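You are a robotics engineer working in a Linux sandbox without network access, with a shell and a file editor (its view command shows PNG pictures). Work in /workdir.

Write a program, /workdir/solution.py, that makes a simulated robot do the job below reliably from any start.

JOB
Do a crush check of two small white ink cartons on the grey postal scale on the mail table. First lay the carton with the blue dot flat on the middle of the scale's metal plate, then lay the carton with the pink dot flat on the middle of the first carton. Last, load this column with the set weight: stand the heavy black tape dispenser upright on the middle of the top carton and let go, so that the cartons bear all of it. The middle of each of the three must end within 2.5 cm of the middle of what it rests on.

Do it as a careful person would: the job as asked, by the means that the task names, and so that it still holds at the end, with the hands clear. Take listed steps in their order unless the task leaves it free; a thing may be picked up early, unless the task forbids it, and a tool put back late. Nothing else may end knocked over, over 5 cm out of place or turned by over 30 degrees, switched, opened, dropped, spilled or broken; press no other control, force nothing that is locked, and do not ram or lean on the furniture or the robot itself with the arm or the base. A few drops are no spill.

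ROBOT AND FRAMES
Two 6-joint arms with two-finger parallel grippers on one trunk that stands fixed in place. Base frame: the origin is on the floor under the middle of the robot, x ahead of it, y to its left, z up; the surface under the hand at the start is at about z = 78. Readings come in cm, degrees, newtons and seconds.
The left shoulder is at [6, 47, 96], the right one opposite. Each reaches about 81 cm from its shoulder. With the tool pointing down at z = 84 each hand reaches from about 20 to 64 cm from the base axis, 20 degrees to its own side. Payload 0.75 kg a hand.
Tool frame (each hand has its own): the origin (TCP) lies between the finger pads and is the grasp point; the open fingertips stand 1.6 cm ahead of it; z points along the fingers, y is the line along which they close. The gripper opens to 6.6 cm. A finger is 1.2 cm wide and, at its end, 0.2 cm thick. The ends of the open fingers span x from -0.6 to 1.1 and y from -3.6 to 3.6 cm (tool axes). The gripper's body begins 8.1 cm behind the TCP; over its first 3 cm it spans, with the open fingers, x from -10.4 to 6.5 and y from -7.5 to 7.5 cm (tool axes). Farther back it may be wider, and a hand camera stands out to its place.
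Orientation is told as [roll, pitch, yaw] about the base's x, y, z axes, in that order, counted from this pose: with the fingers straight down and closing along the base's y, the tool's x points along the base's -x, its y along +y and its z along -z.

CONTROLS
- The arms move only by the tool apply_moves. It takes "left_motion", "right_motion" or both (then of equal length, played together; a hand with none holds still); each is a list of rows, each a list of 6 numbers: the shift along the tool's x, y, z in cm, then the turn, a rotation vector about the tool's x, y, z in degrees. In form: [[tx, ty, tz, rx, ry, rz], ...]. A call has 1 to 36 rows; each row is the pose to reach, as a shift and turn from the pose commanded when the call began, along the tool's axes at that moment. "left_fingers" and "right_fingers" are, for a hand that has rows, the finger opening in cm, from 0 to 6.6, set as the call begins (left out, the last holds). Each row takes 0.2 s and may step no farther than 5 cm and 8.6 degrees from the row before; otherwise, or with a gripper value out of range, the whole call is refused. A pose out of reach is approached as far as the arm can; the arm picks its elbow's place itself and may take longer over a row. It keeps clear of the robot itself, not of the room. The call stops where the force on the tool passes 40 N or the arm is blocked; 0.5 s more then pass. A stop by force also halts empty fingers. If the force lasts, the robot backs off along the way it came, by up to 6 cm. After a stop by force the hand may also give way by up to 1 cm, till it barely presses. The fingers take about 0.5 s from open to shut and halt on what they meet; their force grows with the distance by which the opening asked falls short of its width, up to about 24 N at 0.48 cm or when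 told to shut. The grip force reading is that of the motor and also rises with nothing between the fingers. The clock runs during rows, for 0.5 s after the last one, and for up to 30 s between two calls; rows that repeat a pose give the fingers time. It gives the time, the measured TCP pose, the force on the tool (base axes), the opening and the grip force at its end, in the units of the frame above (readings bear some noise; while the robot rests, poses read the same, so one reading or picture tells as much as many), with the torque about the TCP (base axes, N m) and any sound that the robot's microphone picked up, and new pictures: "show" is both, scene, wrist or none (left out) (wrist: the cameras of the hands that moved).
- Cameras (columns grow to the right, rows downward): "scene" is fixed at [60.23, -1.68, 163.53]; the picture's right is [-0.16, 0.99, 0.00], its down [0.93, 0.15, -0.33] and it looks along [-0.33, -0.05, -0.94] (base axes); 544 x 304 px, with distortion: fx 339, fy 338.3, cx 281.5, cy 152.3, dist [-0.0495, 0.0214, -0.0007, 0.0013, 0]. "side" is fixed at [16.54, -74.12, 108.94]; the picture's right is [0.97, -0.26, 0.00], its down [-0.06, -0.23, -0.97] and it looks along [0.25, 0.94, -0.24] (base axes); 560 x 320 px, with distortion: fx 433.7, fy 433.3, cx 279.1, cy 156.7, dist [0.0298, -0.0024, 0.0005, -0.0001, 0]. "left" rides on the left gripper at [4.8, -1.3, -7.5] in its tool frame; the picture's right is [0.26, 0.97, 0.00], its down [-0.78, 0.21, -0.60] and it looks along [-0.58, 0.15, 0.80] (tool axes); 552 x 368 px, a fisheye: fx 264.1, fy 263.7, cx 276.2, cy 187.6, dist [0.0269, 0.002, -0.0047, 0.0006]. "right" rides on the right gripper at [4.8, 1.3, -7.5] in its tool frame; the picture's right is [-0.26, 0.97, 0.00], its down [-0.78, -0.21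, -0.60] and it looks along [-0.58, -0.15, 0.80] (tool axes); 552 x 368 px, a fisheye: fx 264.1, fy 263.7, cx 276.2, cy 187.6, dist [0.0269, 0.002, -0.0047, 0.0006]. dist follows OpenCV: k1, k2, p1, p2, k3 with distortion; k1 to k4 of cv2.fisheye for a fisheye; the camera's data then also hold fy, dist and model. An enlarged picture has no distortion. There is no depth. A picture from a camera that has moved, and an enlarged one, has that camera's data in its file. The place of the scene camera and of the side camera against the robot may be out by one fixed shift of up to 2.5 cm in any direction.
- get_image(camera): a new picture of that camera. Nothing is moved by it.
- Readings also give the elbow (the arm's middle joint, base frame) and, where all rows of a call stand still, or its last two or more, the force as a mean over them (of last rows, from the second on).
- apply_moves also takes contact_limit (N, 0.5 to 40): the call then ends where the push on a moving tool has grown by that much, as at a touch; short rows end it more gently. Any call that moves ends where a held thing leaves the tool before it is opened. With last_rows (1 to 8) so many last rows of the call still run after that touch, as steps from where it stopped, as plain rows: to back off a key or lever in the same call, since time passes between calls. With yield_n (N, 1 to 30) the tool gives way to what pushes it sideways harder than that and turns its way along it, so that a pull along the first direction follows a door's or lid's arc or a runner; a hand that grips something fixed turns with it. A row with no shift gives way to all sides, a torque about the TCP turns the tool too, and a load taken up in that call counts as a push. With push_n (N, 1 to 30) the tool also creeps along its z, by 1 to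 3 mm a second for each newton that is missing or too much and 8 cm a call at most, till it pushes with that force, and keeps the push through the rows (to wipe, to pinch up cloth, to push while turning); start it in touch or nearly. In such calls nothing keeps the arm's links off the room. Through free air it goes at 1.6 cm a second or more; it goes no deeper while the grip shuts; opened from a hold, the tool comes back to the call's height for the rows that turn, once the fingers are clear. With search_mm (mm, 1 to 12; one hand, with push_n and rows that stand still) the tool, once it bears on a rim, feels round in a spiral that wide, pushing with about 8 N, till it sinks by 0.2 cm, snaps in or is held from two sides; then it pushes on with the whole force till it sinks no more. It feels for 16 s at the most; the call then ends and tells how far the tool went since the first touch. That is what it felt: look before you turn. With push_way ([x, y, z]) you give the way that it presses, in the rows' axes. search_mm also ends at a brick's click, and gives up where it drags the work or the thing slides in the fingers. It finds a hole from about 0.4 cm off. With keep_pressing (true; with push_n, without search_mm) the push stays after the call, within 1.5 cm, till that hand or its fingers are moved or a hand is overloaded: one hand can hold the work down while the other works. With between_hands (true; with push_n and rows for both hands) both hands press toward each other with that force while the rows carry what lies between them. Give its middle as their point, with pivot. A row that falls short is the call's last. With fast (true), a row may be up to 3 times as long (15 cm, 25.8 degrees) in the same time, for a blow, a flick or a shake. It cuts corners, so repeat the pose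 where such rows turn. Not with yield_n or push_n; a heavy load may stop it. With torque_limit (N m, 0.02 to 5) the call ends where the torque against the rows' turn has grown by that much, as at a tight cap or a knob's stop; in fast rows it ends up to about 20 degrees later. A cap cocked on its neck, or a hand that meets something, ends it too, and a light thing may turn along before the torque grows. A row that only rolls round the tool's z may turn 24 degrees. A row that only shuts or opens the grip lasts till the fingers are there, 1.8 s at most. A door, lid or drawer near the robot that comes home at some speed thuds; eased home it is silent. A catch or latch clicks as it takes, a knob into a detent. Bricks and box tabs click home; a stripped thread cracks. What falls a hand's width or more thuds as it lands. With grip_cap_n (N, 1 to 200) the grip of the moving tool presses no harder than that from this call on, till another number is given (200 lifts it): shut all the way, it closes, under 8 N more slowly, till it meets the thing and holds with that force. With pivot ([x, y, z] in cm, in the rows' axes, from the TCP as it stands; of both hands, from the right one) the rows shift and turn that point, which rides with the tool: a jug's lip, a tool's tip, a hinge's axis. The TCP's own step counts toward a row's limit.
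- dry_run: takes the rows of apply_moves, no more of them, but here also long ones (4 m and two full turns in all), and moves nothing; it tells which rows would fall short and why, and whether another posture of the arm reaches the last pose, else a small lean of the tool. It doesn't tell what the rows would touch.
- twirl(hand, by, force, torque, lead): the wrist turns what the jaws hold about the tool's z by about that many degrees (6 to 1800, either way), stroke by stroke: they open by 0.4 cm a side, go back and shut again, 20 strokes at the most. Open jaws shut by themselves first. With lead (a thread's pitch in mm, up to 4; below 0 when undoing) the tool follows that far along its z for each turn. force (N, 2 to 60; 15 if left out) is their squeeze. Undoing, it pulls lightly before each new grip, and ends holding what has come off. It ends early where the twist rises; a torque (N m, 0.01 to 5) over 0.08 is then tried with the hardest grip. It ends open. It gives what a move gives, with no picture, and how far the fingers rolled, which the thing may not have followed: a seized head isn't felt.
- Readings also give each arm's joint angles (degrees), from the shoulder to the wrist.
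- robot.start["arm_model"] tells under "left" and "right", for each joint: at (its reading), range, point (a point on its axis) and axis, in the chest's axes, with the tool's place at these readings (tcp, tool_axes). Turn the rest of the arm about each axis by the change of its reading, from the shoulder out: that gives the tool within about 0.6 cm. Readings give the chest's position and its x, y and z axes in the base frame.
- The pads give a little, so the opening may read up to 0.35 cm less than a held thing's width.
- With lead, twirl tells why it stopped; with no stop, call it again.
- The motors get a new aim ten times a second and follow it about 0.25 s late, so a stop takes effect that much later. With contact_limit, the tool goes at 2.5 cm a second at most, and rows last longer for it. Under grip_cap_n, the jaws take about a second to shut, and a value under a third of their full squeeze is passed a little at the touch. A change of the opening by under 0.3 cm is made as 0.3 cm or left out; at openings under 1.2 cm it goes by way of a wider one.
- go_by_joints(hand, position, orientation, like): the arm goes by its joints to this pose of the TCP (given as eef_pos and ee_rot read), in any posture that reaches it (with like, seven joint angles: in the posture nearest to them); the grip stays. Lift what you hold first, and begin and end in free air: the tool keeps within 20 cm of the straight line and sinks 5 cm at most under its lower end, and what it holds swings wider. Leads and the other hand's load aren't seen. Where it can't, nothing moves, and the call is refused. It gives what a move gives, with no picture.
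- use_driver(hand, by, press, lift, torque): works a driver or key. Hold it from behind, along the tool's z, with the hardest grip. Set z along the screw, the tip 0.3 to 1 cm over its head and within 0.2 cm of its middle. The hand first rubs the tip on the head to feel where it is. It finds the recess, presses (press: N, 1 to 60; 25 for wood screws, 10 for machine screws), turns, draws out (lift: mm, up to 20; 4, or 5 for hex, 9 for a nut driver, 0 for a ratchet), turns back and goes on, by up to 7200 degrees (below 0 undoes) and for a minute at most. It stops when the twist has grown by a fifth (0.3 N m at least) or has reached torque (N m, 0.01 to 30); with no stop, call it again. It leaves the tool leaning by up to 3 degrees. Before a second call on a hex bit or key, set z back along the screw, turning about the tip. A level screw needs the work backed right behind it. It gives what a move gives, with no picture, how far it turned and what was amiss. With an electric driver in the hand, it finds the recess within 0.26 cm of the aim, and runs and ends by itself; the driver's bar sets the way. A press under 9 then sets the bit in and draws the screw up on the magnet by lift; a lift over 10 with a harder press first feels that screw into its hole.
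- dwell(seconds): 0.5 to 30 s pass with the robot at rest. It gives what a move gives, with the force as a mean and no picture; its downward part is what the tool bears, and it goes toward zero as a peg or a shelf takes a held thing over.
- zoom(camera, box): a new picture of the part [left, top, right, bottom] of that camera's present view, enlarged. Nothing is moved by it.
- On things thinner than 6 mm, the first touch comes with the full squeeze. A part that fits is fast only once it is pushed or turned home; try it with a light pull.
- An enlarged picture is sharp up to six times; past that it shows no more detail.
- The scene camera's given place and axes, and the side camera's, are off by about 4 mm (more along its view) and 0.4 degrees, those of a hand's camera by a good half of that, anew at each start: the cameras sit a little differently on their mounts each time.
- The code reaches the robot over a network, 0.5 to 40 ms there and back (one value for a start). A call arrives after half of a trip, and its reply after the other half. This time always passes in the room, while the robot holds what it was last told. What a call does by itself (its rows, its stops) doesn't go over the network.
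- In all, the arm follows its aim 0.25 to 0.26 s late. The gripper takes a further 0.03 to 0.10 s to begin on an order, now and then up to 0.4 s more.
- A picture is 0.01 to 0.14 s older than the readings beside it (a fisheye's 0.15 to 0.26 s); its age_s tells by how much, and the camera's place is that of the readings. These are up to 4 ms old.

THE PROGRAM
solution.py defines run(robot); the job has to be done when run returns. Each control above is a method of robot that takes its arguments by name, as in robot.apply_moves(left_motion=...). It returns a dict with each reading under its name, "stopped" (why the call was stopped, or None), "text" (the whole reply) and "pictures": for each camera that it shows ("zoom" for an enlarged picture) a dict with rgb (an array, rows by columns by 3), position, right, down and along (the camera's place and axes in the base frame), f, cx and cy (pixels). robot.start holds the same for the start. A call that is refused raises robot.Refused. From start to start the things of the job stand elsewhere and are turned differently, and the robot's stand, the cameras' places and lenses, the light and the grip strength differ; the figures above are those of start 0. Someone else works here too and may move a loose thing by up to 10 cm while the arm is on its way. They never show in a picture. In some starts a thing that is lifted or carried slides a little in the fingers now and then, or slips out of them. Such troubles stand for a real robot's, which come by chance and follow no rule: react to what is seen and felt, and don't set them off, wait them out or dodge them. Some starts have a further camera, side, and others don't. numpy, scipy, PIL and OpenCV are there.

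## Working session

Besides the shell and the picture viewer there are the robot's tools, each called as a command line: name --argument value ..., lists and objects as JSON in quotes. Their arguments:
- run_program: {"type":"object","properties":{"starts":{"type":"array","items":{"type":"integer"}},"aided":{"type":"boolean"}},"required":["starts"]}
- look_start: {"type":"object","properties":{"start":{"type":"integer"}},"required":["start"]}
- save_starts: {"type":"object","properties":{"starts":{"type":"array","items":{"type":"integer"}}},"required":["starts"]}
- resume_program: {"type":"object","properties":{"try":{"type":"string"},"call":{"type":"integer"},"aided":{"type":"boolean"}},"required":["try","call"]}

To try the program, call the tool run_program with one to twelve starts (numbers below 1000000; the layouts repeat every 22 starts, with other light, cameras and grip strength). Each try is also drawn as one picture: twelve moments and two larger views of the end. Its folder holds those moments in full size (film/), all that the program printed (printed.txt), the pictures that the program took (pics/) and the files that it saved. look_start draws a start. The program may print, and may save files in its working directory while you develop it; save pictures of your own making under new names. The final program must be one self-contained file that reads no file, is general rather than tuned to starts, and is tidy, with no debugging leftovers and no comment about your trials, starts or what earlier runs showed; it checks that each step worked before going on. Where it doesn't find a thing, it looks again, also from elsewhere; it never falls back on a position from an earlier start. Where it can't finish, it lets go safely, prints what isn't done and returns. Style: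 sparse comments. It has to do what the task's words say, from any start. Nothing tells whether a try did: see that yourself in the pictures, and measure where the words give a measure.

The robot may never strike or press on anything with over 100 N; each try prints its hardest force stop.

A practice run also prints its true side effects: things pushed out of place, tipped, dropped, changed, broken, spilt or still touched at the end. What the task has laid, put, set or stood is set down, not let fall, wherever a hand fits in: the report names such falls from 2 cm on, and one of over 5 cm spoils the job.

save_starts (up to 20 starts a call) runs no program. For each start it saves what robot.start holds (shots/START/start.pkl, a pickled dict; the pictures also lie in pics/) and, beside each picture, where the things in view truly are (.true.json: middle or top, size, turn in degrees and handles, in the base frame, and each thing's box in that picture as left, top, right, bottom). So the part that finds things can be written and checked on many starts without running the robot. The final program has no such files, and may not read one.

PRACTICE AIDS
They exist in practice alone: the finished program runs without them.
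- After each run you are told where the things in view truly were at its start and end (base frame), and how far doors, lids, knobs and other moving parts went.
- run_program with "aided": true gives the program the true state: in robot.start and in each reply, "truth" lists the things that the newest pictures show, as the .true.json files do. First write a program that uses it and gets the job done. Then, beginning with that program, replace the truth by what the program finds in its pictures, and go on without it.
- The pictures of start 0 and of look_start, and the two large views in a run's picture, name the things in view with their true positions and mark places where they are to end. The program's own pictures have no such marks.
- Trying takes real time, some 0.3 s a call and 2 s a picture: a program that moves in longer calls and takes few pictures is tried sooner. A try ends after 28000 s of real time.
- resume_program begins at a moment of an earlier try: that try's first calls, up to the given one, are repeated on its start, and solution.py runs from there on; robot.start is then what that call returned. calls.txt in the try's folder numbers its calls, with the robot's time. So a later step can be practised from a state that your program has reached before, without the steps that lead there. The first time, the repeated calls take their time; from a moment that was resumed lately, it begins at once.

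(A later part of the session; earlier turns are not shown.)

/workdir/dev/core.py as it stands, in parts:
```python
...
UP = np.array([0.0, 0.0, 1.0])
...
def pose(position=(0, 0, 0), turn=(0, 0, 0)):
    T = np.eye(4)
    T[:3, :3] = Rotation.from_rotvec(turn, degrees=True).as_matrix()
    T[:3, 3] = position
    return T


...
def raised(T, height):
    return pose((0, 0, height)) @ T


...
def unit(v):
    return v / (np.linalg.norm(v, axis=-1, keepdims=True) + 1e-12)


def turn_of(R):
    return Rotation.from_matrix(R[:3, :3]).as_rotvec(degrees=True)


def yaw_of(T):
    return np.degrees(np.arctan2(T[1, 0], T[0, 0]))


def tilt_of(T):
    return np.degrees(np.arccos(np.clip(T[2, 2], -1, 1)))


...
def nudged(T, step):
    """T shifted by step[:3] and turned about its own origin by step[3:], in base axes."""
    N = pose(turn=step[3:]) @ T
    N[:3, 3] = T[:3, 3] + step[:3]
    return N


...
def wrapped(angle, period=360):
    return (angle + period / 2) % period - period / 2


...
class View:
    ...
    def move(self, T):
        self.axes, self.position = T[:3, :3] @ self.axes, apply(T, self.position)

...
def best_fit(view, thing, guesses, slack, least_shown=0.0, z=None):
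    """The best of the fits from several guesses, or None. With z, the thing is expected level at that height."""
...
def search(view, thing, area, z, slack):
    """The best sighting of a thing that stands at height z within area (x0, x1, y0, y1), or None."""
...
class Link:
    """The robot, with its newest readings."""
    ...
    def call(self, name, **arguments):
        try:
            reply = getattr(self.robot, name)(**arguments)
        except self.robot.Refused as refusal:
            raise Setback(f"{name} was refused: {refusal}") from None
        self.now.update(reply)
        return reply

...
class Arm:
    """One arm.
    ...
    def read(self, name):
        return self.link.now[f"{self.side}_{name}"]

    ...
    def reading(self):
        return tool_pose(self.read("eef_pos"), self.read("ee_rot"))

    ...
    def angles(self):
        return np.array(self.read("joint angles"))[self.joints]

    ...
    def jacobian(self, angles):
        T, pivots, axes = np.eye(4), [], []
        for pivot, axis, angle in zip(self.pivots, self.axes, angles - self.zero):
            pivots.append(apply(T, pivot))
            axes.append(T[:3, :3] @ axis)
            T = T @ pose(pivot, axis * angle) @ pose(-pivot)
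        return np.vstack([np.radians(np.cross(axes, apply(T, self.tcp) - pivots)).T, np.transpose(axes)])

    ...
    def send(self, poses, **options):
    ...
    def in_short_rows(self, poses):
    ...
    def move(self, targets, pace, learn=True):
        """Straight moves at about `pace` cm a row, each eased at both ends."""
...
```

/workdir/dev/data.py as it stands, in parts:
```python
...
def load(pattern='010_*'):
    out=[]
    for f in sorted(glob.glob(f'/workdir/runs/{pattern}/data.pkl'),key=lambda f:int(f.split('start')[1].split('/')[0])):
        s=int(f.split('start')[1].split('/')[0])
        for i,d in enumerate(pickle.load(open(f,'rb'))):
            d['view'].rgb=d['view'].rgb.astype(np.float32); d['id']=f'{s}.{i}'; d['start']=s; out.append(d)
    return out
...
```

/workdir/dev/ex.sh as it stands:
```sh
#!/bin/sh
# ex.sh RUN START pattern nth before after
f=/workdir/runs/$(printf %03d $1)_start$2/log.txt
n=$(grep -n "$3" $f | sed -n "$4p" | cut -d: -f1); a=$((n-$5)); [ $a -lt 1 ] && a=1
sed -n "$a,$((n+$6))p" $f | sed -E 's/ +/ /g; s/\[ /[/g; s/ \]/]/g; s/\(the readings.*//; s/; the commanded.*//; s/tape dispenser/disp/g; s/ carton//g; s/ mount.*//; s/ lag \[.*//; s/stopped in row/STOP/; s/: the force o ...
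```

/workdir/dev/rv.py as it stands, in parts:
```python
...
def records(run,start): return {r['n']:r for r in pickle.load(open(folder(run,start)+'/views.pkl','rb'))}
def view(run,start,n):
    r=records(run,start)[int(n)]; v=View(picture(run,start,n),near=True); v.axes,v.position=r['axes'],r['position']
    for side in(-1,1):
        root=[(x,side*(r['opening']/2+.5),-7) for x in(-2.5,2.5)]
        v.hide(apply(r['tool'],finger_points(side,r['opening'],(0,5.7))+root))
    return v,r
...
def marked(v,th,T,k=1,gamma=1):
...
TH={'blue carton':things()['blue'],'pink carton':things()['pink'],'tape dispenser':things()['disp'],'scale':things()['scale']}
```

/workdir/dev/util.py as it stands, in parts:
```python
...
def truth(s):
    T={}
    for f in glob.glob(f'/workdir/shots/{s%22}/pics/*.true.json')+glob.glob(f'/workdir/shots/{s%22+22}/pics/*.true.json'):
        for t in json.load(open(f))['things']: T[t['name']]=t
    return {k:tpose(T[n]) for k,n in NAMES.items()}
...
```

```bash
cd /workdir; cat > /tmp/f.py <<'E'
import re,glob,numpy as np
for f in sorted(glob.glob('runs/01[4-9]_*/log.txt')):
    k=0; out=[];n=0
    for l in open(f):
        if l.startswith('plan'): name=l.split()[2]; pl=re.search(r'p\d+ h-?\d+',l)[0]
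        if l.startswith('  fingers 0') and name=='tape': k=4; out=[]; n+=1
        m=re.match(r'\s+#(\d+) [\d.]+s ([lr]) (\d+)r \[(.*?)\] F\[(.*?)\] o([\d.]+)(?: d(\d+))?(.*)',l)
        if not m or not k or n>5: continue
        p=np.array(m[4].split(),float);F=np.array(m[5].split(),float);o=float(m[6])
        s=np.array([6,47 if m[2]=='l' else -47]);u=(p[:2]-s)/np.linalg.norm(p[:2]-s)
        if k==4: p0=p; out.append(f"{f[5:-8]} #{m[1]}{m[2]} {pl} d{m[7]} R{np.linalg.norm(p[:2]-s):.0f}")
        else: out.append(f"dr{(p-p0)[:2]@u:+.1f} dz{(p-p0)[2]:+.1f} F{F[:2]@u:.0f},{F[2]:.0f}{'STOP' if 'stopped' in m[8] else ''}")
        k-=1
        if not k: print(' | '.join(out))
E
python3 /tmp/f.py; sed -n '164,166p' runs/019_start2/calls.txt; python3 -c "
import json;print([t for t in json.load(open('/workdir/shots/0/pics/000_scene.true.json'))['things'] if 'disp' in t['name']])"
```

```text
019_start10 #95r p28 h0 d53 R59 | dr-0.4 dz+0.1 F2,-16 | dr-0.1 dz+1.7 F22,-15 | dr-5.3 dz+1.6 F-19,-2
019_start10 #121l p12 h180 d55 R56 | dr-0.5 dz+0.1 F-2,-11 | dr-0.4 dz+0.9 F1,-15 | dr+0.1 dz+1.9 F13,-13
019_start10 #160l p12 h180 d54 R56 | dr-0.5 dz+0.1 F4,-15 | dr-0.2 dz+1.3 F0,-16 | dr-0.2 dz+11.0 F29,-7
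019_start10 #199l p12 h180 d54 R56 | dr-0.5 dz+0.1 F4,-13 | dr-0.3 dz+1.4 F15,-15 | dr-1.1 dz+10.4 F26,-8
019_start10 #238l p12 h180 d54 R56 | dr-0.5 dz+0.1 F-2,-14 | dr-0.2 dz+1.3 F2,-15 | dr-1.1 dz+10.9 F29,-7
019_start2 #116r p12 h0 d41 R42 | dr-0.7 dz+0.4 F-0,-17 | dr-0.1 dz+1.7 F-0,-18 | dr-0.2 dz+1.4 F3,1
019_start2 #139r p12 h0 d41 R43 | dr-0.5 dz+0.8 F-1,-18 | dr-0.1 dz+1.8 F-0,-17 | dr+8.2 dz+1.4 F-24,-4
019_start2 #163l p35 h0 d53 R64 | dr-0.4 dz-0.0 F6,-12 | dr-0.5 dz+0.1 F8,-18 | dr-0.4 dz+0.2 F-1,-2STOP
019_start4 #95r p35 h0 d52 R62 | dr-0.3 dz+0.1 F2,-11 | dr-0.5 dz+0.1 F24,-17 | dr-0.5 dz+0.1 F-2,-2STOP
019_start4 #121l p12 h180 d52 R56 | dr-0.5 dz+0.2 F2,-15 | dr-0.0 dz+1.8 F4,-15 | dr+0.1 dz+12.3 F4,1STOP
019_start4 #142l p12 h180 d52 R56 | dr-0.5 dz+0.3 F-0,-11 | dr-0.3 dz+0.6 F25,-14 | dr-0.0 dz+1.8 F26,-11
019_start4 #196l p12 h180 d51 R55 | dr-0.7 dz+0.1 F1,-11 | dr-0.4 dz+0.8 F12,-13 | dr+0.0 dz+1.8 F11,-15
019_start4 #236l p12 h180 d48 R53 | dr-0.1 dz+0.4 F-2,-14 | dr+0.1 dz+1.7 F23,-13 | dr+0.1 dz+11.0 F7,-12
164 275.7 s apply_moves
165 277.2 s apply_moves
166 278.8 s apply_moves
[{'name': 'tape dispenser', 'centre': [39.5, -29.1, 81.6], 'size': [15.0, 5.8, 7.2], 'yaw': -180.0, 'tilt': 0, 'foot_top_z': [78.0, 85.2], 'box': [165, 143, 205, 203]}]
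```

```bash
cd /workdir; cat > dev/exp4.py <<'E'
from util import *
def run(robot):
    link=Link(robot); side='left'
    arm=Arm(link,side)
    def show(r=None):
        J=arm.jacobian(arm.angles); w=np.r_[arm.read('ft_force'),np.array(arm.read('moment'))*100]
        tau=(J[:3].T@w[:3])*180/np.pi+J[3:].T@w[3:]
        T=arm.reading
        print(f"p{T[:3,3].round(2)} pitch{np.degrees(np.arccos(-T[2,2])):.1f} q{arm.angles} F{w[:3]} tau{tau.round()}",r and r['stopped'] and 'STOP')
    show()
    R=arm.reading[:3,:3]
    for k in range(10):
        v=R.T@np.array([0,0,.7])
        r=link.call('apply_moves',left_motion=[list(v)+[0,0,0]]*2); show(r)
        if r['stopped']: print(r['text'][:600]); break
E
cp solution.py /tmp/sol_wrap.py; printf "import sys; sys.path.insert(0,'/workdir/dev')\nfrom exp4 import run\n" > solution.py; cat /tmp/sol_wrap.py
```

```text
import sys; sys.path.insert(0,'/workdir/dev'); from wrap import run
```

resume_program --try "019_start2" --call 163 --aided true

```text
start 2: the program crashed; ended at 274 s after 0 calls; force stops 0; side effects: desk tape is still touched; picture: runs/020_start2/film.png
truly, at the start (base frame, cm): cyan ink box middle [33.7, -7.9, 79.2], turned 90.0 degrees; postal scale pan top [51.0, 17.0, 82.4], turned -90.0 degrees; magenta ink box middle [56.2, 2.2, 79.2], turned 90.0 degrees; tape dispenser middle [39.2, -20.2, 81.6], turned -180.0 degrees; postal scale unit switch middle [38.8, 10.0, 81.5], turned to -7.0 degrees (shut -7.0, open 7.0); postal scale tare button middle [38.8, 22.2, 81.3], slid to -0.0 (shut 0.0, open 0.2); postal scale power button middle [38.8, 24.8, 81.3], slid to -0.0 (shut 0.0, open 0.2); scale pan middle [51.0, 17.0, 82.1], slid to 0.05 (shut -0.1, open 0.7);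 postal scale middle [48.0, 17.0, 79.5], turned -90.0 degrees; disc duplicator copy button middle [64.7, -14.0, 95.5], slid to -0.0 (shut 0.0, open 0.2); disc duplicator check button middle [64.7, -17.3, 95.5], slid to -0.0 (shut 0.0, open 0.2); blunt pencil middle [52.0, -30.2, 78.4], turned -93.0 degrees; label printer print button middle [71.6, 18.0, 86.8], slid to -0.0 (shut 0.0, open 0.2); disc duplicator power switch middle [69.0, -17.0, 98.5], turned to -7.0 degrees (shut -7.0, open 7.0); mail table far left drawer middle [48.3, -2.3, 65.6], slid to 0.0 (shut 0.0, open 35.2)
truly, at the end (base frame, cm): cyan ink box middle [51.4, 16.9, 83.5], turned 58.0 degrees; postal scale pan top [51.0, 17.0, 82.3], turned -90.0 degrees; magenta ink box middle [51.3, 17.0, 85.9], turned 54.0 degrees; tape dispenser middle [38.6, -7.9, 81.6], turned 132.0 degrees; postal scale unit switch middle [38.8, 10.0, 81.5], turned to -7.0 degrees (shut -7.0, open 7.0); mail table far left drawer middle [48.3, -2.3, 65.6], slid to 0.0 (shut 0.0, open 35.2); blunt pencil middle [52.0, -30.2, 78.4], turned -93.0 degrees; postal scale middle [48.0, 17.0, 79.5], turned -90.0 degrees; scale pan middle [51.0, 17.0, 82.0], slid to 0.07 (shut -0.1, open 0.7); blunt pencil middle [55.0, -30.2, 78.4], turned -84.0 degrees; postal scale tare button middle [38.8, 22.2, 81.3], slid to -0.0 (shut 0.0, open 0.2); disc duplicator copy button middle [64.7, -14.0, 95.5], slid to -0.0 (shut 0.0, open 0.2); disc duplicator check button middle [64.7, -17.3, 95.5], slid to -0.0 (shut 0.0, open 0.2); duplicator copy tray middle [70.7, -11.0, 80.5], slid to 0.0 (shut 0.0, open 14.5); coaster with transfer middle [40.0, -56.0, 78.2], turned -85.0 degrees; postal scale power button middle [38.8, 24.8, 81.3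], slid to -0.0 (shut 0.0, open 0.2)
truly, parts that move: postal scale unit switch turns from -7 (shut) to 7 (open) degrees: -7 at the start, -7 to -7 on the way, -7 at the end; postal scale tare button slides from 0 (shut) to 2 (open) mm: -0 at the start, -0 to -0 on the way, -0 at the end; postal scale power button slides from 0 (shut) to 2 (open) mm: -0 at the start, -0 to -0 on the way, -0 at the end; scale pan slides from -1 (shut) to 7 (open) mm: 0.5 at the start, 0.5 to 3.1 on the way, 0.7 at the end; disc duplicator copy button slides from 0 (shut) to 2 (open) mm: -0 at the start, -0 to -0 on the way, -0 at the end; disc duplicator check button slides from 0 (shut) to 2 (open) mm: -0 at the start, -0 to -0 on the way, -0 at the end; label printer print button slides from 0 (shut) to 2 (open) mm: -0 at the start, -0 to -0 on the way, -0 at the end; disc duplicator power switch turns from -7 (shut) to 7 (open) degrees: -7 at the start, -7 to -7 on the way, -7 at the end
Traceback (most recent call last):
  File "/workdir/dev/exp4.py", line 4, in run
    arm=Arm(link,side)
  File "/workdir/dev/core.py", line 678, in __init__
    self.lens = View(link.now["pictures"][side])
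                     ~~~~~~~~~~~~~~~~~~~~^^^^^^
KeyError: 'left'
```

```bash
cd /workdir; sed -i "s/    arm=Arm(link,side)/    link.call('get_image',camera=side); arm=Arm(link,side)/" dev/exp4.py
```

```text
(no output)
```

resume_program --try "019_start2" --call 163 --aided true

```text
start 2: the program ran to its end; ended at 283 s after 11 calls; force stops 0; side effects: desk tape is still touched; picture: runs/021_start2/film.png
truly, at the start (base frame, cm): cyan ink box middle [33.7, -7.9, 79.2], turned 90.0 degrees; postal scale pan top [51.0, 17.0, 82.4], turned -90.0 degrees; magenta ink box middle [56.2, 2.2, 79.2], turned 90.0 degrees; tape dispenser middle [39.2, -20.2, 81.6], turned -180.0 degrees; postal scale unit switch middle [38.8, 10.0, 81.5], turned to -7.0 degrees (shut -7.0, open 7.0); postal scale tare button middle [38.8, 22.2, 81.3], slid to -0.0 (shut 0.0, open 0.2); postal scale power button middle [38.8, 24.8, 81.3], slid to -0.0 (shut 0.0, open 0.2); scale pan middle [51.0, 17.0, 82.1], slid to 0.05 (shut -0.1, open 0.7); postal scale middle [48.0, 17.0, 79.5], turned -90.0 degrees; disc duplicator copy button middle [64.7, -14.0, 95.5], slid to -0.0 (shut 0.0, open 0.2); disc duplicator check button middle [64.7, -17.3, 95.5], slid to -0.0 (shut 0.0, open 0.2); blunt pencil middle [52.0, -30.2, 78.4], turned -93.0 degrees; label printer print button middle [71.6, 18.0, 86.8], slid to -0.0 (shut 0.0, open 0.2); disc duplicator power switch middle [69.0, -17.0, 98.5], turned to -7.0 degrees (shut -7.0, open 7.0); mail table far left drawer middle [48.3, -2.3, 65.6], slid to 0.0 (shut 0.0, open 35.2)
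truly, at the end (base frame, cm): cyan ink box middle [51.4, 16.9, 83.5], turned 58.0 degrees; postal scale pan top [51.0, 17.0, 82.3], turned -90.0 degrees; magenta ink box middle [51.3, 17.0, 85.9], turned 54.0 degrees; tape dispenser middle [37.9, -6.5, 82.1], turned 132.0 degrees; postal scale unit switch middle [38.8, 10.0, 81.5], turned to -7.0 degrees (shut -7.0, open 7.0); mail table far left drawer middle [48.3, -2.3, 65.6], slid to 0.0 (shut 0.0, open 35.2); postal scale middle [48.0, 17.0, 79.5], turned -90.0 degrees; scale pan middle [51.0, 17.0, 82.0], slid to 0.07 (shut -0.1, open 0.7); blunt pencil middle [52.0, -30.2, 78.4], turned -93.0 degrees; postal scale tare button middle [38.8, 22.2, 81.3], slid to -0.0 (shut 0.0, open 0.2); blunt pencil middle [55.0, -30.2, 78.4], turned -84.0 degrees; postal scale power button middle [38.8, 24.8, 81.3], slid to -0.0 (shut 0.0, open 0.2); disc duplicator copy button middle [64.7, -14.0, 95.5], slid to -0.0 (shut 0.0, open 0.2); coaster with transfer middle [40.0, -56.0, 78.2], turned -85.0 degrees; disc duplicator check button middle [64.7, -17.3, 95.5], slid to -0.0 (shut 0.0, open 0.2); duplicator copy tray middle [70.7, -11.0, 80.5], slid to 0.0 (shut 0.0, open 14.5)
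truly, parts that move: postal scale unit switch turns from -7 (shut) to 7 (open) degrees: -7 at the start, -7 to -7 on the way, -7 at the end; postal scale tare button slides from 0 (shut) to 2 (open) mm: -0 at the start, -0 to -0 on the way, -0 at the end; postal scale power button slides from 0 (shut) to 2 (open) mm: -0 at the start, -0 to -0 on the way, -0 at the end; scale pan slides from -1 (shut) to 7 (open) mm: 0.5 at the start, 0.5 to 0.7 on the way, 0.7 at the end; disc duplicator copy button slides from 0 (shut) to 2 (open) mm: -0 at the start, -0 to -0 on the way, -0 at the end; disc duplicator check button slides from 0 (shut) to 2 (open) mm: -0 at the start, -0 to -0 on the way, -0 at the end; label printer print button slides from 0 (shut) to 2 (open) mm: -0 at the start, -0 to -0 on the way, -0 at the end; disc duplicator power switch turns from -7 (shut) to 7 (open) degrees: -7 at the start, -7 to -7 on the way, -7 at the end
p[39.08 -7.27 79.89] pitch33.1 q[ 60.8  49.2  69.6 -14.3  29.5  27.4] F[-6.5  9.6  4.5] tau[  25. -169.  125.   -1.   82.    5.] None
p[39.08 -7.25 79.89] pitch33.0 q[ 60.8  49.2  69.6 -14.3  29.6  27.3] F[ 1.  -3.3 -0.8] tau[  57.  -84. -156.   -8. -129.    1.] None
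p[39.01 -7.1  79.85] pitch32.4 q[ 60.8  49.1  69.5 -13.8  30.4  26.9] F[ 0.3 -1.4 -4.3] tau[ 43. 169.  34.   5. -64.  -1.] None
p[38.87 -6.92 79.88] pitch31.7 q[ 60.8  49.   69.5 -13.5  31.3  26.7] F[  5.6 -10.   -7.6] tau[  38.  219. -157.    3. -199.    3.] None
p[38.82 -6.74 79.86] pitch31.1 q[ 60.8  48.9  69.5 -13.3  32.   26.7] F[  7.1 -13.5 -10.5] tau[  71.  339. -172.   10. -240.    4.] None
p[38.69 -6.52 79.89] pitch30.3 q[ 60.8  48.7  69.5 -13.   33.   26.4] F[  5.4  -9.7 -12.9] tau[  33.  564.   52.   17. -139.    6.] None
p[38.57 -6.3  79.96] pitch29.4 q[ 60.8  48.5  69.5 -12.6  34.1  25.9] F[  2.6  -5.9 -14. ] tau[ 58. 716. 247.  29. -42.   4.] None
p[38.47 -6.13 80.07] pitch28.8 q[ 60.8  48.3  69.4 -12.3  34.9  25.3] F[  4.1  -9.5 -16.3] tau[ 97. 807. 217.  32. -84.  -0.] None
p[38.4  -5.98 80.15] pitch28.2 q[ 60.8  48.2  69.3 -12.1  35.8  25.1] F[  4.5  -7.9 -18.5] tau[ 31. 960. 332.  22. -44.  -7.] None
p[38.37 -5.89 80.22] pitch27.7 q[ 60.8  48.1  69.  -11.9  36.7  24.9] F[  7.  -13.3 -22.4] tau[  66. 1105.  281.   29. -123.   -2.] None
p[38.32 -5.81 80.36] pitch27.0 q[ 60.8  48.1  68.6 -11.5  37.8  24.3] F[  5.4 -11.3 -23. ] tau[  84. 1192.  392.   42.  -68.   -1.] None
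```

```bash
cd /workdir; cat > dev/exp4.py <<'E'
from util import *
def run(robot):
    link=Link(robot); side='left'
    link.call('get_image',camera=side); arm=Arm(link,side)
    def tau():
        J=arm.jacobian(arm.angles); w=np.r_[arm.read('ft_force'),np.array(arm.read('moment'))*100]
        return (J[:3].T@w[:3])*180/np.pi+J[3:].T@w[3:]
    def R(): return np.linalg.norm((arm.reading[:3,3]-arm.shoulder)[:2])
    def show(t=''):
        T=arm.reading
        print(t,f"R{R():.1f} z{T[2,3]:.1f} p{np.degrees(np.arccos(-T[2,2])):.0f} q{arm.angles[1:3]} F{np.linalg.norm(arm.read('ft_force')):.0f} tau{tau()[[1,2,4]].round()} s{arm.slack()[[1,2,4]].round(1)}")
    T0=arm.reading; u=unit((T0[:3,3]-arm.shoulder)*(1,1,0)); R0=R()
    def at(r,z): return pose(u*(r-R0)+UP*z)@T0
    arm.move([at(55,0.2)],.7,learn=False); show('dragged')
    for r in (55,58,60,62):
        arm.move([at(r,0.2 if r==55 else 3)],.7,learn=False); show('at')
        q0=arm.angles[1]; out=[]
        for k in range(9):
            s=-2-.5*k
            slack=np.array([0,s,-1.2,0,0,0])
            arm.send(arm.in_short_rows([nudged(arm.reading,arm.jacobian(arm.angles)@slack)]*2))
            out.append(f"{s}:{arm.angles[1]-q0:.1f}/{tau()[1]:.0f}")
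            if arm.angles[1]-q0<-4: break
        print('  ',' '.join(out)); show('after')
E
```

```text
(no output)
```

resume_program --try "019_start2" --call 163 --aided true

```text
start 2: the program ran to its end; ended at 320 s after 42 calls; force stops 0; side effects: desk tape is still touched; picture: runs/022_start2/film.png
truly, at the start (base frame, cm): cyan ink box middle [33.7, -7.9, 79.2], turned 90.0 degrees; postal scale pan top [51.0, 17.0, 82.4], turned -90.0 degrees; magenta ink box middle [56.2, 2.2, 79.2], turned 90.0 degrees; tape dispenser middle [39.2, -20.2, 81.6], turned -180.0 degrees; postal scale unit switch middle [38.8, 10.0, 81.5], turned to -7.0 degrees (shut -7.0, open 7.0); postal scale tare button middle [38.8, 22.2, 81.3], slid to -0.0 (shut 0.0, open 0.2); postal scale power button middle [38.8, 24.8, 81.3], slid to -0.0 (shut 0.0, open 0.2); scale pan middle [51.0, 17.0, 82.1], slid to 0.05 (shut -0.1, open 0.7); postal scale middle [48.0, 17.0, 79.5], turned -90.0 degrees; disc duplicator copy button middle [64.7, -14.0, 95.5], slid to -0.0 (shut 0.0, open 0.2); disc duplicator check button middle [64.7, -17.3, 95.5], slid to -0.0 (shut 0.0, open 0.2); blunt pencil middle [52.0, -30.2, 78.4], turned -93.0 degrees; label printer print button middle [71.6, 18.0, 86.8], slid to -0.0 (shut 0.0, open 0.2); disc duplicator power switch middle [69.0, -17.0, 98.5], turned to -7.0 degrees (shut -7.0, open 7.0); mail table far left drawer middle [48.3, -2.3, 65.6], slid to 0.0 (shut 0.0, open 35.2)
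truly, at the end (base frame, cm): cyan ink box middle [51.4, 16.9, 83.5], turned 58.0 degrees; postal scale pan top [51.0, 17.0, 82.3], turned -90.0 degrees; magenta ink box middle [51.3, 17.0, 85.9], turned 54.0 degrees; tape dispenser middle [38.7, -8.3, 86.7], turned 133.0 degrees; postal scale unit switch middle [38.8, 10.0, 81.5], turned to -7.0 degrees (shut -7.0, open 7.0); mail table far left drawer middle [48.3, -2.3, 65.6], slid to 0.0 (shut 0.0, open 35.2); blunt pencil middle [52.0, -30.2, 78.4], turned -93.0 degrees; postal scale middle [48.0, 17.0, 79.5], turned -90.0 degrees; blunt pencil middle [55.0, -30.2, 78.4], turned -84.0 degrees; scale pan middle [51.0, 17.0, 82.0], slid to 0.07 (shut -0.1, open 0.7); disc duplicator copy button middle [64.7, -14.0, 95.5], slid to -0.0 (shut 0.0, open 0.2); disc duplicator check button middle [64.7, -17.3, 95.5], slid to -0.0 (shut 0.0, open 0.2); postal scale tare button middle [38.8, 22.2, 81.3], slid to -0.0 (shut 0.0, open 0.2); duplicator master tray middle [70.7, -11.0, 87.3], slid to 0.0 (shut 0.0, open 14.5); coaster with transfer middle [40.0, -56.0, 78.2], turned -85.0 degrees; duplicator copy tray middle [70.7, -11.0, 80.5], slid to 0.0 (shut 0.0, open 14.5)
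truly, parts that move: postal scale unit switch turns from -7 (shut) to 7 (open) degrees: -7 at the start, -7 to -7 on the way, -7 at the end; postal scale tare button slides from 0 (shut) to 2 (open) mm: -0 at the start, -0 to -0 on the way, -0 at the end; postal scale power button slides from 0 (shut) to 2 (open) mm: -0 at the start, -0 to -0 on the way, -0 at the end; scale pan slides from -1 (shut) to 7 (open) mm: 0.5 at the start, 0.5 to 0.7 on the way, 0.7 at the end; disc duplicator copy button slides from 0 (shut) to 2 (open) mm: -0 at the start, -0 to -0 on the way, -0 at the end; disc duplicator check button slides from 0 (shut) to 2 (open) mm: -0 at the start, -0 to -0 on the way, -0 at the end; label printer print button slides from 0 (shut) to 2 (open) mm: -0 at the start, -0 to -0 on the way, -0 at the end; disc duplicator power switch turns from -7 (shut) to 7 (open) degrees: -7 at the start, -7 to -7 on the way, -7 at the end
dragged R55.0 z79.9 p33 q[35.6 97.2] F22 tau[  75. -510. -222.] s[-1.9  0.5  0.1]
at R55.0 z79.9 p33 q[35.5 97.2] F11 tau[471. 185.  10.] s[-2.1 -0.6  0.8]
   -2.0:0.0/473 -2.5:0.0/680 -3.0:0.0/778 -3.5:0.0/855 -4.0:-0.2/884 -4.5:-0.6/888 -5.0:-1.5/965 -5.5:-2.8/965 -6.0:-4.4/909
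after R59.2 z87.8 p43 q[31.1 91.4] F16 tau[909. 501. 127.] s[-3.9 -0.7 -0.1]
at R57.4 z81.5 p31 q[37.4 88.7] F16 tau[268. 584. 281.] s[-0.4 -1.2  0.2]
   -2.0:0.0/609 -2.5:0.0/656 -3.0:0.0/793 -3.5:0.0/880 -4.0:0.0/962 -4.5:-0.3/979 -5.0:-1.0/924 -5.5:-1.2/1157 -6.0:-1.2/1214
after R60.5 z86.1 p37 q[36.2 83. ] F26 tau[1214.  441.   28.] s[-5.7 -0.7  0.1]
at R59.4 z81.4 p31 q[40.7 82.5] F20 tau[341. 676. 320.] s[-0.4 -1.4  0.4]
   -2.0:0.0/647 -2.5:0.0/690 -3.0:0.0/761 -3.5:0.0/870 -4.0:0.0/1032 -4.5:0.0/1006 -5.0:-0.1/1094 -5.5:-0.1/1186 -6.0:-0.1/1245
after R62.0 z84.7 p35 q[40.6 77. ] F26 tau[1245.  441.   23.] s[-5.8 -0.5 -0.3]
at R61.3 z81.2 p31 q[44.4 75.6] F23 tau[420. 781. 383.] s[-0.7 -1.  -0. ]
   -2.0:0.0/645 -2.5:0.0/662 -3.0:0.0/824 -3.5:0.0/792 -4.0:0.0/983 -4.5:0.0/1017 -5.0:-0.1/1133 -5.5:-0.1/1157 -6.0:-0.1/1271
after R64.0 z84.9 p35 q[44.3 69.4] F24 tau[1271.  536.   34.] s[-5.7 -0.2 -0.2]
```

```bash
cd /workdir/dev; cat t_plan.py; cat > /tmp/l.py <<'E'
import sys; sys.path.insert(0,'/workdir/dev')
from util import *
for s in range(22):
    t=truth(s); D=t['disp']; d=D[:2,3]-(6,-47); R=np.linalg.norm(d); b=np.degrees(np.arctan2(d[1],d[0]))
    print(s,'plate',t['scale'][:2,3],'disp',D[:2,3],f"yaw{yaw_of(D):.0f} R{R:.0f} off{wrapped(yaw_of(D)-b):.0f} Rl{np.linalg.norm(D[:2,3]-(6,47)):.0f}",'blue',t['blue'][:2,3],f"{yaw_of(t['blue']):.0f}",'pink',t['pink'][:2,3],f"{yaw_of(t['pink']):.0f}")
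E
python3 /tmp/l.py; cp /tmp/sol_wrap.py ../solution.py
```

```text
from util import *
import time
class R: 
    start=pickle.load(open('/workdir/shots/0/start.pkl','rb'))
def desc(m):
    T=m.grip; tip=apply(T,TIP); pitch=np.degrees(np.arccos(-T[2,2]))
    return f"{m.thing.name[0]}:{m.kind[:3]} {m.arm.side[0]} x{tip[0]:.1f} z{tip[2]:.1f} p{pitch:.0f}{'R' if m.thing.name[0]=='t' and abs(yaw_of(T@TOOL_DOWN))>90 else ''} c{m.cost:.1f}"+(f" ->({m.goal[0,3]:.0f},{m.goal[1,3]:.0f},{yaw_of(m.goal):.0f})" if m.kind!='stack' else '')
def solve(G):
    link=Link(R); arms=[Arm(link,'left'),Arm(link,'right')]; room=Room()
    for th,k in zip(room.things,('scale','blue','pink','disp')): th.pose=G[k]; th.lost=False
    room.bound(); P=Planner(room,arms,arms[0],[]); out=[]
    for _ in range(12):
        if not room.loose(): return True,out
        m=P.next_move()
        if m is None: return False,out+[room.loose()[0].name+' STUCK']
        out.append(desc(m)); m.thing.pose=m.goal
    return False,out+['LOOP']
if __name__=='__main__':
  for s in range(22):
    t=time.time(); ok,out=solve(truth(s)); print(s,' | '.join(out),f'{time.time()-t:.1f}s')
0 plate [51. 12.] disp [ 39.5 -29.1] yaw0 R38 off-28 Rl83 blue [ 38.6 -12.2] 0 pink [36. -4.] 0
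1 plate [51. 17.] disp [ 37.1 -21.3] yaw0 R40 off-40 Rl75 blue [ 39.9 -10.4] 0 pink [47.9  0.1] 0
2 plate [51. 17.] disp [ 39.2 -20.2] yaw0 R43 off-39 Rl75 blue [33.7 -7.9] 0 pink [56.2  2.2] 0
3 plate [56. 17.] disp [ 50.8 -12.9] yaw0 R56 off-37 Rl75 blue [37.6 -2. ] 0 pink [54.4  2.1] 0
4 plate [51. 22.] disp [54.5 -9.1] yaw0 R62 off-38 Rl74 blue [33.5  0.7] 0 pink [51.6  0.6] 0
5 plate [51. 12.] disp [ 43.2 -19.1] yaw0 R46 off-37 Rl76 blue [36.8 -3.2] 0 pink [55.4 -4.9] 0
6 plate [51. 12.] disp [ 36.4 -21.7] yaw0 R40 off-40 Rl75 blue [ 38.  -10.5] 0 pink [43.  -3.2] 0
7 plate [51. 17.] disp [ 40.2 -12.6] yaw0 R49 off-45 Rl69 blue [34.2 -5.3] 0 pink [47.7 -1.8] 0
8 plate [51. 12.] disp [ 41.9 -17.9] yaw0 R46 off-39 Rl74 blue [44.8 -7.6] 0 pink [ 55.6 -20.2] 0
9 plate [51. 17.] disp [36.4 -9.9] yaw0 R48 off-51 Rl65 blue [45.2 -1.1] 0 pink [ 56.4 -11.6] 0
10 plate [51. 17.] disp [ 52.6 -12.3] yaw0 R58 off-37 Rl75 blue [39.5 -3.9] 0 pink [53.6  2.3] 0
11 plate [51. 17.] disp [ 39.3 -25.4] yaw0 R40 off-33 Rl80 blue [ 33.6 -14.5] 0 pink [50.9  0.9] 0
12 plate [51. 17.] disp [ 44.4 -12.9] yaw0 R51 off-42 Rl71 blue [32.9 -1.9] 0 pink [46.4  1.2] 0
13 plate [51. 22.] disp [46.5 -6.7] yaw0 R57 off-45 Rl67 blue [37.9  5.2] 0 pink [56.5  6. ] 0
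14 plate [51. 17.] disp [ 43.3 -13.5] yaw0 R50 off-42 Rl71 blue [42.3 -4.8] 0 pink [58.9  1.4] 0
15 plate [51. 12.] disp [ 41.6 -23.8] yaw0 R42 off-33 Rl79 blue [ 33.9 -16.1] 0 pink [50.5 -9.3] 0
16 plate [51. 12.] disp [ 41.1 -33.2] yaw0 R38 off-21 Rl88 blue [ 34.9 -13.5] 0 pink [ 56.9 -19.3] 0
17 plate [51. 12.] disp [ 36.9 -30.4] yaw0 R35 off-28 Rl83 blue [43.8 -8.9] 0 pink [ 58.3 -17.4] 0
18 plate [51. 17.] disp [ 35.8 -18.4] yaw0 R41 off-44 Rl72 blue [36.7 -2.7] 0 pink [ 57.3 -14.7] 0
19 plate [51. 12.] disp [ 39.5 -32.5] yaw0 R37 off-23 Rl86 blue [ 32.8 -13.1] 0 pink [55.5 -6.2] 0
20 plate [51. 12.] disp [ 37.9 -20.6] yaw0 R41 off-40 Rl75 blue [32.9 -7.8] 0 pink [47.8 -4.5] 0
21 plate [51. 17.] disp [ 43.9 -10.3] yaw0 R53 off-44 Rl69 blue [32.3 -2.7] 0 pink [55.2  2.7] 0
```

```bash
cd /workdir; for s in 4 10 2; do grep -hE "^plan|touch " runs/019_start$s/log.txt | grep -B1 "touch " | grep -v '^--' | sed -E 's/miss.*lag//; s/ from.*//; s/ carton//; s/tape dispenser/disp/' | paste - - | head -6; done; sh dev/ex.sh 19 4 "stopped in row" 1 3 22
```

```text
plan stack blue left x0.0 z0.6 p20 h0 c0.0	    touch True -0.34  [[-0.1, -2.8, -0.6, -0.4, 0.3, -0.0], [0.2, -0.7, -0.3, 0.2, 0.4, 0.5]]
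plan stack blue left x0.0 z0.6 p20 h0 c0.0	    touch True 0.18  [[-0.1, -2.7, -0.5, -0.3, -0.4, -0.2], [0.2, -0.6, 0.1, 0.2, 0.2, 0.3]]
plan stack pink left x0.0 z0.6 p28 h0 c1.0	    touch True -0.37  [[-0.1, -2.8, -0.0, -0.5, -0.5, 0.2], [0.2, -0.5, 0.3, -0.2, 0.1, 0.6]]
plan relay disp right x0.4 z0.7 p35 h0 c3.3	    touch True 0.89  [[-0.1, -1.4, -0.9, 0.1, -0.2, -0.1], [0.0, -0.5, 0.0, 0.6, 0.2, 0.2]]
plan stack disp left x0.4 z0.7 p12 h180 c0.6	    touch True 0.11  [[-0.0, -3.9, -1.1, -0.2, -0.7, -0.3], [0.3, -1.2, 0.1, 0.6, 0.1, 0.3]]
plan stack disp left x0.4 z0.7 p12 h180 c0.0	    touch True 0.27  [[-0.1, -3.8, -1.1, -0.4, -0.6, -0.3], [0.3, -1.0, -0.1, 0.1, 0.2, -0.0]]
plan stack blue left x0.0 z0.6 p28 h0 c0.4	    touch True -1.09  [[-0.1, -2.6, -0.4, -0.4, -0.3, 0.1], [0.1, -0.5, -0.2, -0.1, -0.0, 0.4]]
plan pull pink left x5.5 z2.4 p45 h-22 c4.0	    touch True -0.11  [[-0.2, -2.2, -0.6, 0.0, -0.6, -0.4], [0.1, -0.5, -0.2, 0.3, -0.2, -0.1]]
plan stack pink left x0.0 z0.6 p28 h0 c0.9	    touch True -0.36  [[-0.2, -2.7, -0.3, -0.1, -0.4, -0.3], [0.1, -0.3, 0.0, 0.1, 0.0, -0.1]]
plan relay disp right x0.4 z0.7 p28 h0 c4.2	    touch True -0.77  [[-0.1, -3.9, -0.7, -0.2, -0.1, -0.0], [0.1, -0.9, -0.0, 0.2, 0.0, 0.2]]
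plan stack disp left x0.4 z0.7 p12 h180 c1.2	    touch True 0.13  [[-0.1, -4.0, -0.9, -0.3, -0.2, -0.4], [0.2, -1.0, -0.3, 0.1, 0.0, 0.2]]
plan stack disp left x0.4 z0.7 p12 h180 c0.9	    touch True 0.02  [[-0.0, -4.0, -1.0, -0.4, -0.3, 0.0], [0.2, -1.0, -0.2, -0.2, 0.0, 0.2]]
plan stack blue left x0.0 z0.6 p28 h0 c0.8	    touch True -0.27  [[-0.1, -2.6, -0.2, 0.0, -0.4, -0.6], [0.1, -0.4, 0.1, 0.3, 0.0, -0.1]]
plan pull pink right x-2.7 z2.4 p45 h48 c8.3	    touch True -0.07  [[-0.1, -1.6, -0.7, 0.2, -0.4, -0.2], [0.1, -0.5, 0.1, 0.2, 0.3, -0.0]]
plan relay pink right x0.0 z0.6 p35 h0 c2.8	    touch True -0.36  [[-0.1, -3.2, 0.2, -0.5, -0.3, 0.2], [0.2, -0.5, 0.2, -0.4, 0.1, 0.3]]
plan stack pink left x0.0 z0.6 p20 h0 c0.0	    touch True -0.30  [[-0.0, -2.8, -0.1, -0.1, -0.4, -0.2], [0.1, -0.3, 0.1, -0.0, 0.1, 0.2]]
plan relay disp right x0.4 z0.7 p12 h0 c3.6	    touch True -0.28  [[-0.2, -3.4, -0.5, -0.1, -0.3, -0.3], [0.1, -0.8, 0.0, 0.0, -0.0, 0.0]]
plan relay disp right x0.4 z0.7 p12 h0 c3.3	    touch True -0.07  [[-0.2, -3.6, -0.8, -0.3, -0.3, -0.3], [0.1, -0.9, 0.1, 0.0, 0.2, 0.3]]
 #95 154.0s r 5r [53.9 -8.08 80.44] F[-1.8 -1.6 6.2] o5.78 d52 
 #96 155.5s r 5r [53.69 -8.26 80.5] F[1.9 1.6 -10.8] o5.78 d52 
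 #97 157.1s r 5r [53.56 -8.4 80.57] F[16. 19.1 -16.7] o5.78 d53 
 #98 158.4s r 5r [53.55 -8.39 80.57] F[-0.7 -2.2 -2.4] o5.78 d53 STOP 5 (right hand) F
PRINT the right arm stopped: STOP 5 (right hand) F
RECOVER
 #99 160.0s r 5r [53.31 -8.6 80.77] F[6.5 6.8 -17.5] o5.78 d53 
 #100 160.8s r 0r [53.1 -8.75 80.61] F[-0.6 -2.2 0.] o5.78 d53 
SET_DOWN
 #101 166.7s r 27r [35.58 0.06 81.43] F[-10.1 -11.4 0.5] o5.78 d45 
 #102 get_image 'right'}
 best disp: (35.4,1.2,80.6 y93 t23.2) m0.85 r0.54 t1.0 s0.58 TRUE(35.8,-0.4,79.2 y89 t4)@102
 load True moved [-1.71 0.03 -0.56] [2.11 -24.49 -3.48]
 #103 173.1s r 23r [35.58 0.04 80.49] F[1. -0.4 7.2] o5.78 d52 
 #104 174.3s r 3r [35.71 0.15 80.47] F[-15.1 -19.8 6.3] o5.78 d52 
 #105 175.4s r 3r [35.72 0.21 80.17] F[-0.8 3.8 14.6] o5.83 d52 
 #106 176.5s r 3r [35.76 0.28 80.09] F[-20.1 -25.3 20.] o5.86 d52 
 touch True 0.89 miss [-0.4 0.11 -0.83]
 #107 177.2s r 1r [35.73 0.28 80.12] F[-13.4 -17.9 -0.4] o5.83 d52 
 fingers 6.6
 #108 179.0s r 5r [35.74 0.31 80.13] F[-2.1 -3.3 1.9] o6.59 d52 
 #109 181.9s r 12r [35.56 0.11 84.13] F[-0.1 -0.6 -8.9] o6.59 d53 
APPROACH
plan stack disp left x0.4 z0.7 p12 h180 c0.0 from (35.6,1.0,78.0 y91 t0.0) to (50.7,21.8,87.3 y151 t0.0)
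 #110 187.5s r 25r [25.13 -45. 104.97] F[11.6 2.6 4.2] o6.59 d34 
 #111 192.8s l 24r [35.48 5.15 90.32] F[2. -0.9 5.] o6.59 d48 
```

```bash
cd /workdir/dev; cat > t_load.py <<'E'
from rv import *
from multiprocessing import Pool
def one(a):
    run,start,n=a
    v,r=view(run,start,n); th=TH['tape dispenser']; t=r['truth'].get('tape dispenser')
    out=[]
    for turn in (0,12,-12,25,-25):
        gs=[raised(r['tool']@pose(turn=(0,turn,0))@r['held'],-slid) for slid in np.arange(0,th.lip-.5,.7)]
        s=best_fit(v,th,gs,(1,1,1,6,6,2))
        if s is None: out.append('-'); continue
        d=(inv(r['tool'])@s.pose)@inv(r['held'])
        out.append(f"{s.quality:.2f}/{turn_of(d)[1]:+.0f}/{(s.pose-r['tool']@r['held'])[2,3]:+.1f}")
    T=inv(r['held'])
    return f"{run}.{start}#{n} p{np.degrees(np.arccos(-T[2,2])):.0f} h{yaw_of(T@TOOL_DOWN):.0f} tilt{tilt_of(r['tool']@r['held']):.0f} true{t['tilt'] if t and t['_n']==n else '?'} "+' '.join(out)
if __name__=='__main__':
    jobs=[]
    for f in sorted(glob.glob('/workdir/runs/*/views.pkl')):
        run,start=re.search(r'(\d+)_start(\d+)',f).groups()
        rs=[(int(run),int(start),n) for n,r in records(run,start).items() if r['load']=='tape dispenser']
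        jobs+=rs[:9]
    with Pool(4) as p: print('\n'.join(p.map(one,jobs)))
E
nproc; time python3 t_load.py
```

```text
2
8.1#168 p12 h0 tilt1 true0 0.87/-1/-2.9 0.88/-0/-2.9 0.87/-1/-2.9 0.36/+19/-2.7 0.24/-33/-0.4
11.1#187 p11 h0 tilt1 true2 0.81/+0/-3.8 0.85/+0/-3.8 0.81/-0/-3.8 0.27/+15/-4.1 0.31/-33/-1.0
19.10#98 p29 h1 tilt0 true1 0.87/-2/+0.1 0.28/+5/-2.2 0.94/-4/+0.2 0.16/+24/-2.7 0.50/-18/+1.1
19.10#100 p27 h0 tilt1 true2 0.70/-1/-0.0 0.51/+6/-0.9 0.53/-10/+0.0 0.07/+24/-3.0 0.39/-24/+1.1
19.10#125 p14 h178 tilt0 true1 0.48/-1/+0.0 0.50/-1/+0.0 0.36/-10/-0.9 0.30/+21/-1.9 0.24/-27/-1.3
19.10#127 p13 h178 tilt0 true2 0.83/-3/+0.3 0.68/-0/+0.2 0.82/-3/+0.3 0.31/+25/-2.7 0.29/-33/-2.0
19.10#129 p11 h179 tilt4 true2 0.71/-0/-0.0 0.70/-0/-0.0 0.64/-1/+0.1 0.14/+26/-2.1 0.21/-18/+0.4
19.10#131 p10 h179 tilt3 true2 0.79/+0/-0.0 0.79/+0/-0.0 0.79/+0/-0.0 0.18/+23/-2.1 0.21/-30/-1.5
19.10#134 p11 h179 tilt0 true3 0.82/-0/+0.0 0.83/-0/+0.0 0.82/-0/+0.0 0.17/+27/-2.6 0.28/-32/-1.5
19.10#163 p12 h180 tilt1 true1 0.77/-1/-0.0 0.76/-1/-0.0 0.80/-1/-0.0 0.28/+24/-1.7 0.11/-28/-1.1
19.10#165 p11 h180 tilt0 true1 0.79/-0/+0.0 0.77/-0/+0.0 0.80/-0/+0.0 0.25/+24/-1.8 0.29/-29/-1.3
19.2#119 p12 h0 tilt0 true1 0.39/-1/+0.1 0.61/+12/-0.1 0.39/-1/+0.1 0.26/+27/-1.9 0.19/-10/+0.4
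19.2#142 p12 h0 tilt0 true0 0.48/-0/+0.1 0.23/+11/-0.1 0.50/-0/+0.1 0.18/+28/-1.5 0.22/-11/+0.4
19.2#144 p12 h0 tilt0 true1 0.55/-0/-0.0 0.50/+10/-0.0 0.40/-3/+0.2 0.28/+21/-0.6 0.10/-11/+0.4
19.4#102 p35 h0 tilt2 true4 0.39/-2/-1.0 0.29/+11/-1.9 0.37/-8/-0.6 0.18/+24/-2.1 0.46/-24/+1.4
19.4#124 p12 h180 tilt0 true1 0.08/-1/+0.1 0.37/+14/-1.1 0.08/-1/+0.1 0.26/+27/-2.1 0.02/-13/+0.3
19.4#146 p12 h-180 tilt0 true0 0.39/+5/-0.4 0.29/+14/-1.1 0.00/-2/+0.2 0.24/+18/-2.5 0.00/-19/+0.3
19.4#148 p12 h-180 tilt0 true2 0.71/+1/-0.3 0.71/+1/-0.3 0.72/+0/-0.3 0.30/+27/-2.1 0.21/-24/-1.8
19.4#150 p12 h180 tilt1 true2 0.79/-0/+0.0 0.79/+0/+0.0 0.81/-0/+0.0 0.32/+23/-1.5 0.21/-23/+0.2
19.4#152 p12 h180 tilt1 true2 0.79/+0/+0.0 0.79/+0/+0.0 0.77/+0/+0.0 0.22/+22/-3.3 0.00/-18/+0.4
19.4#155 p13 h180 tilt0 true1 0.60/+1/-0.7 0.58/+1/-0.7 0.08/-1/-0.6 0.20/+26/-3.0 0.26/-14/+0.4
19.4#200 p12 h-180 tilt0 true2 0.64/-2/+0.0 0.44/+9/-1.1 0.64/-2/+0.0 0.39/+23/-2.0 0.41/-11/+0.3
19.4#202 p10 h180 tilt0 true2 0.79/-0/+0.0 0.75/-0/+0.0 0.73/-0/+0.0 0.30/+27/-1.7 0.32/-20/+0.3
real	0m16.785s
user	0m30.723s
sys	0m0.232s
```

```bash
cd /workdir/dev; cat > /tmp/v1.py <<'E'
import sys; sys.path.insert(0,'/workdir/dev')
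from rv import *
ims=[]
for run,start,c in((19,2,119),(19,2,144),(19,4,102),(19,4,124),(19,10,98),(8,1,168)):
        v,r=view(run,start,c); th=TH['tape dispenser']; T=r['tool']@r['held']
        if run==8: T=raised(T,-2.9)
        s=fit(v,th,T,T,(1,1,1,2,2,2)); print(c,f"m{s.mark:.2f} r{s.rim:.2f} t{s.tint:.2f}")
        ims.append(marked(v,th,s.pose,1,0.55))
cv2.imwrite('/tmp/a.png',np.vstack([np.hstack(ims[:3]),np.hstack(ims[3:])]))
E
python3 /tmp/v1.py
```

```text
119 m0.97 r0.90 t0.43
144 m0.94 r0.90 t0.59
102 m0.42 r0.75 t0.00
124 m1.00 r0.57 t0.15
98 m1.00 r0.89 t1.00
168 m0.94 r0.92 t1.00
```

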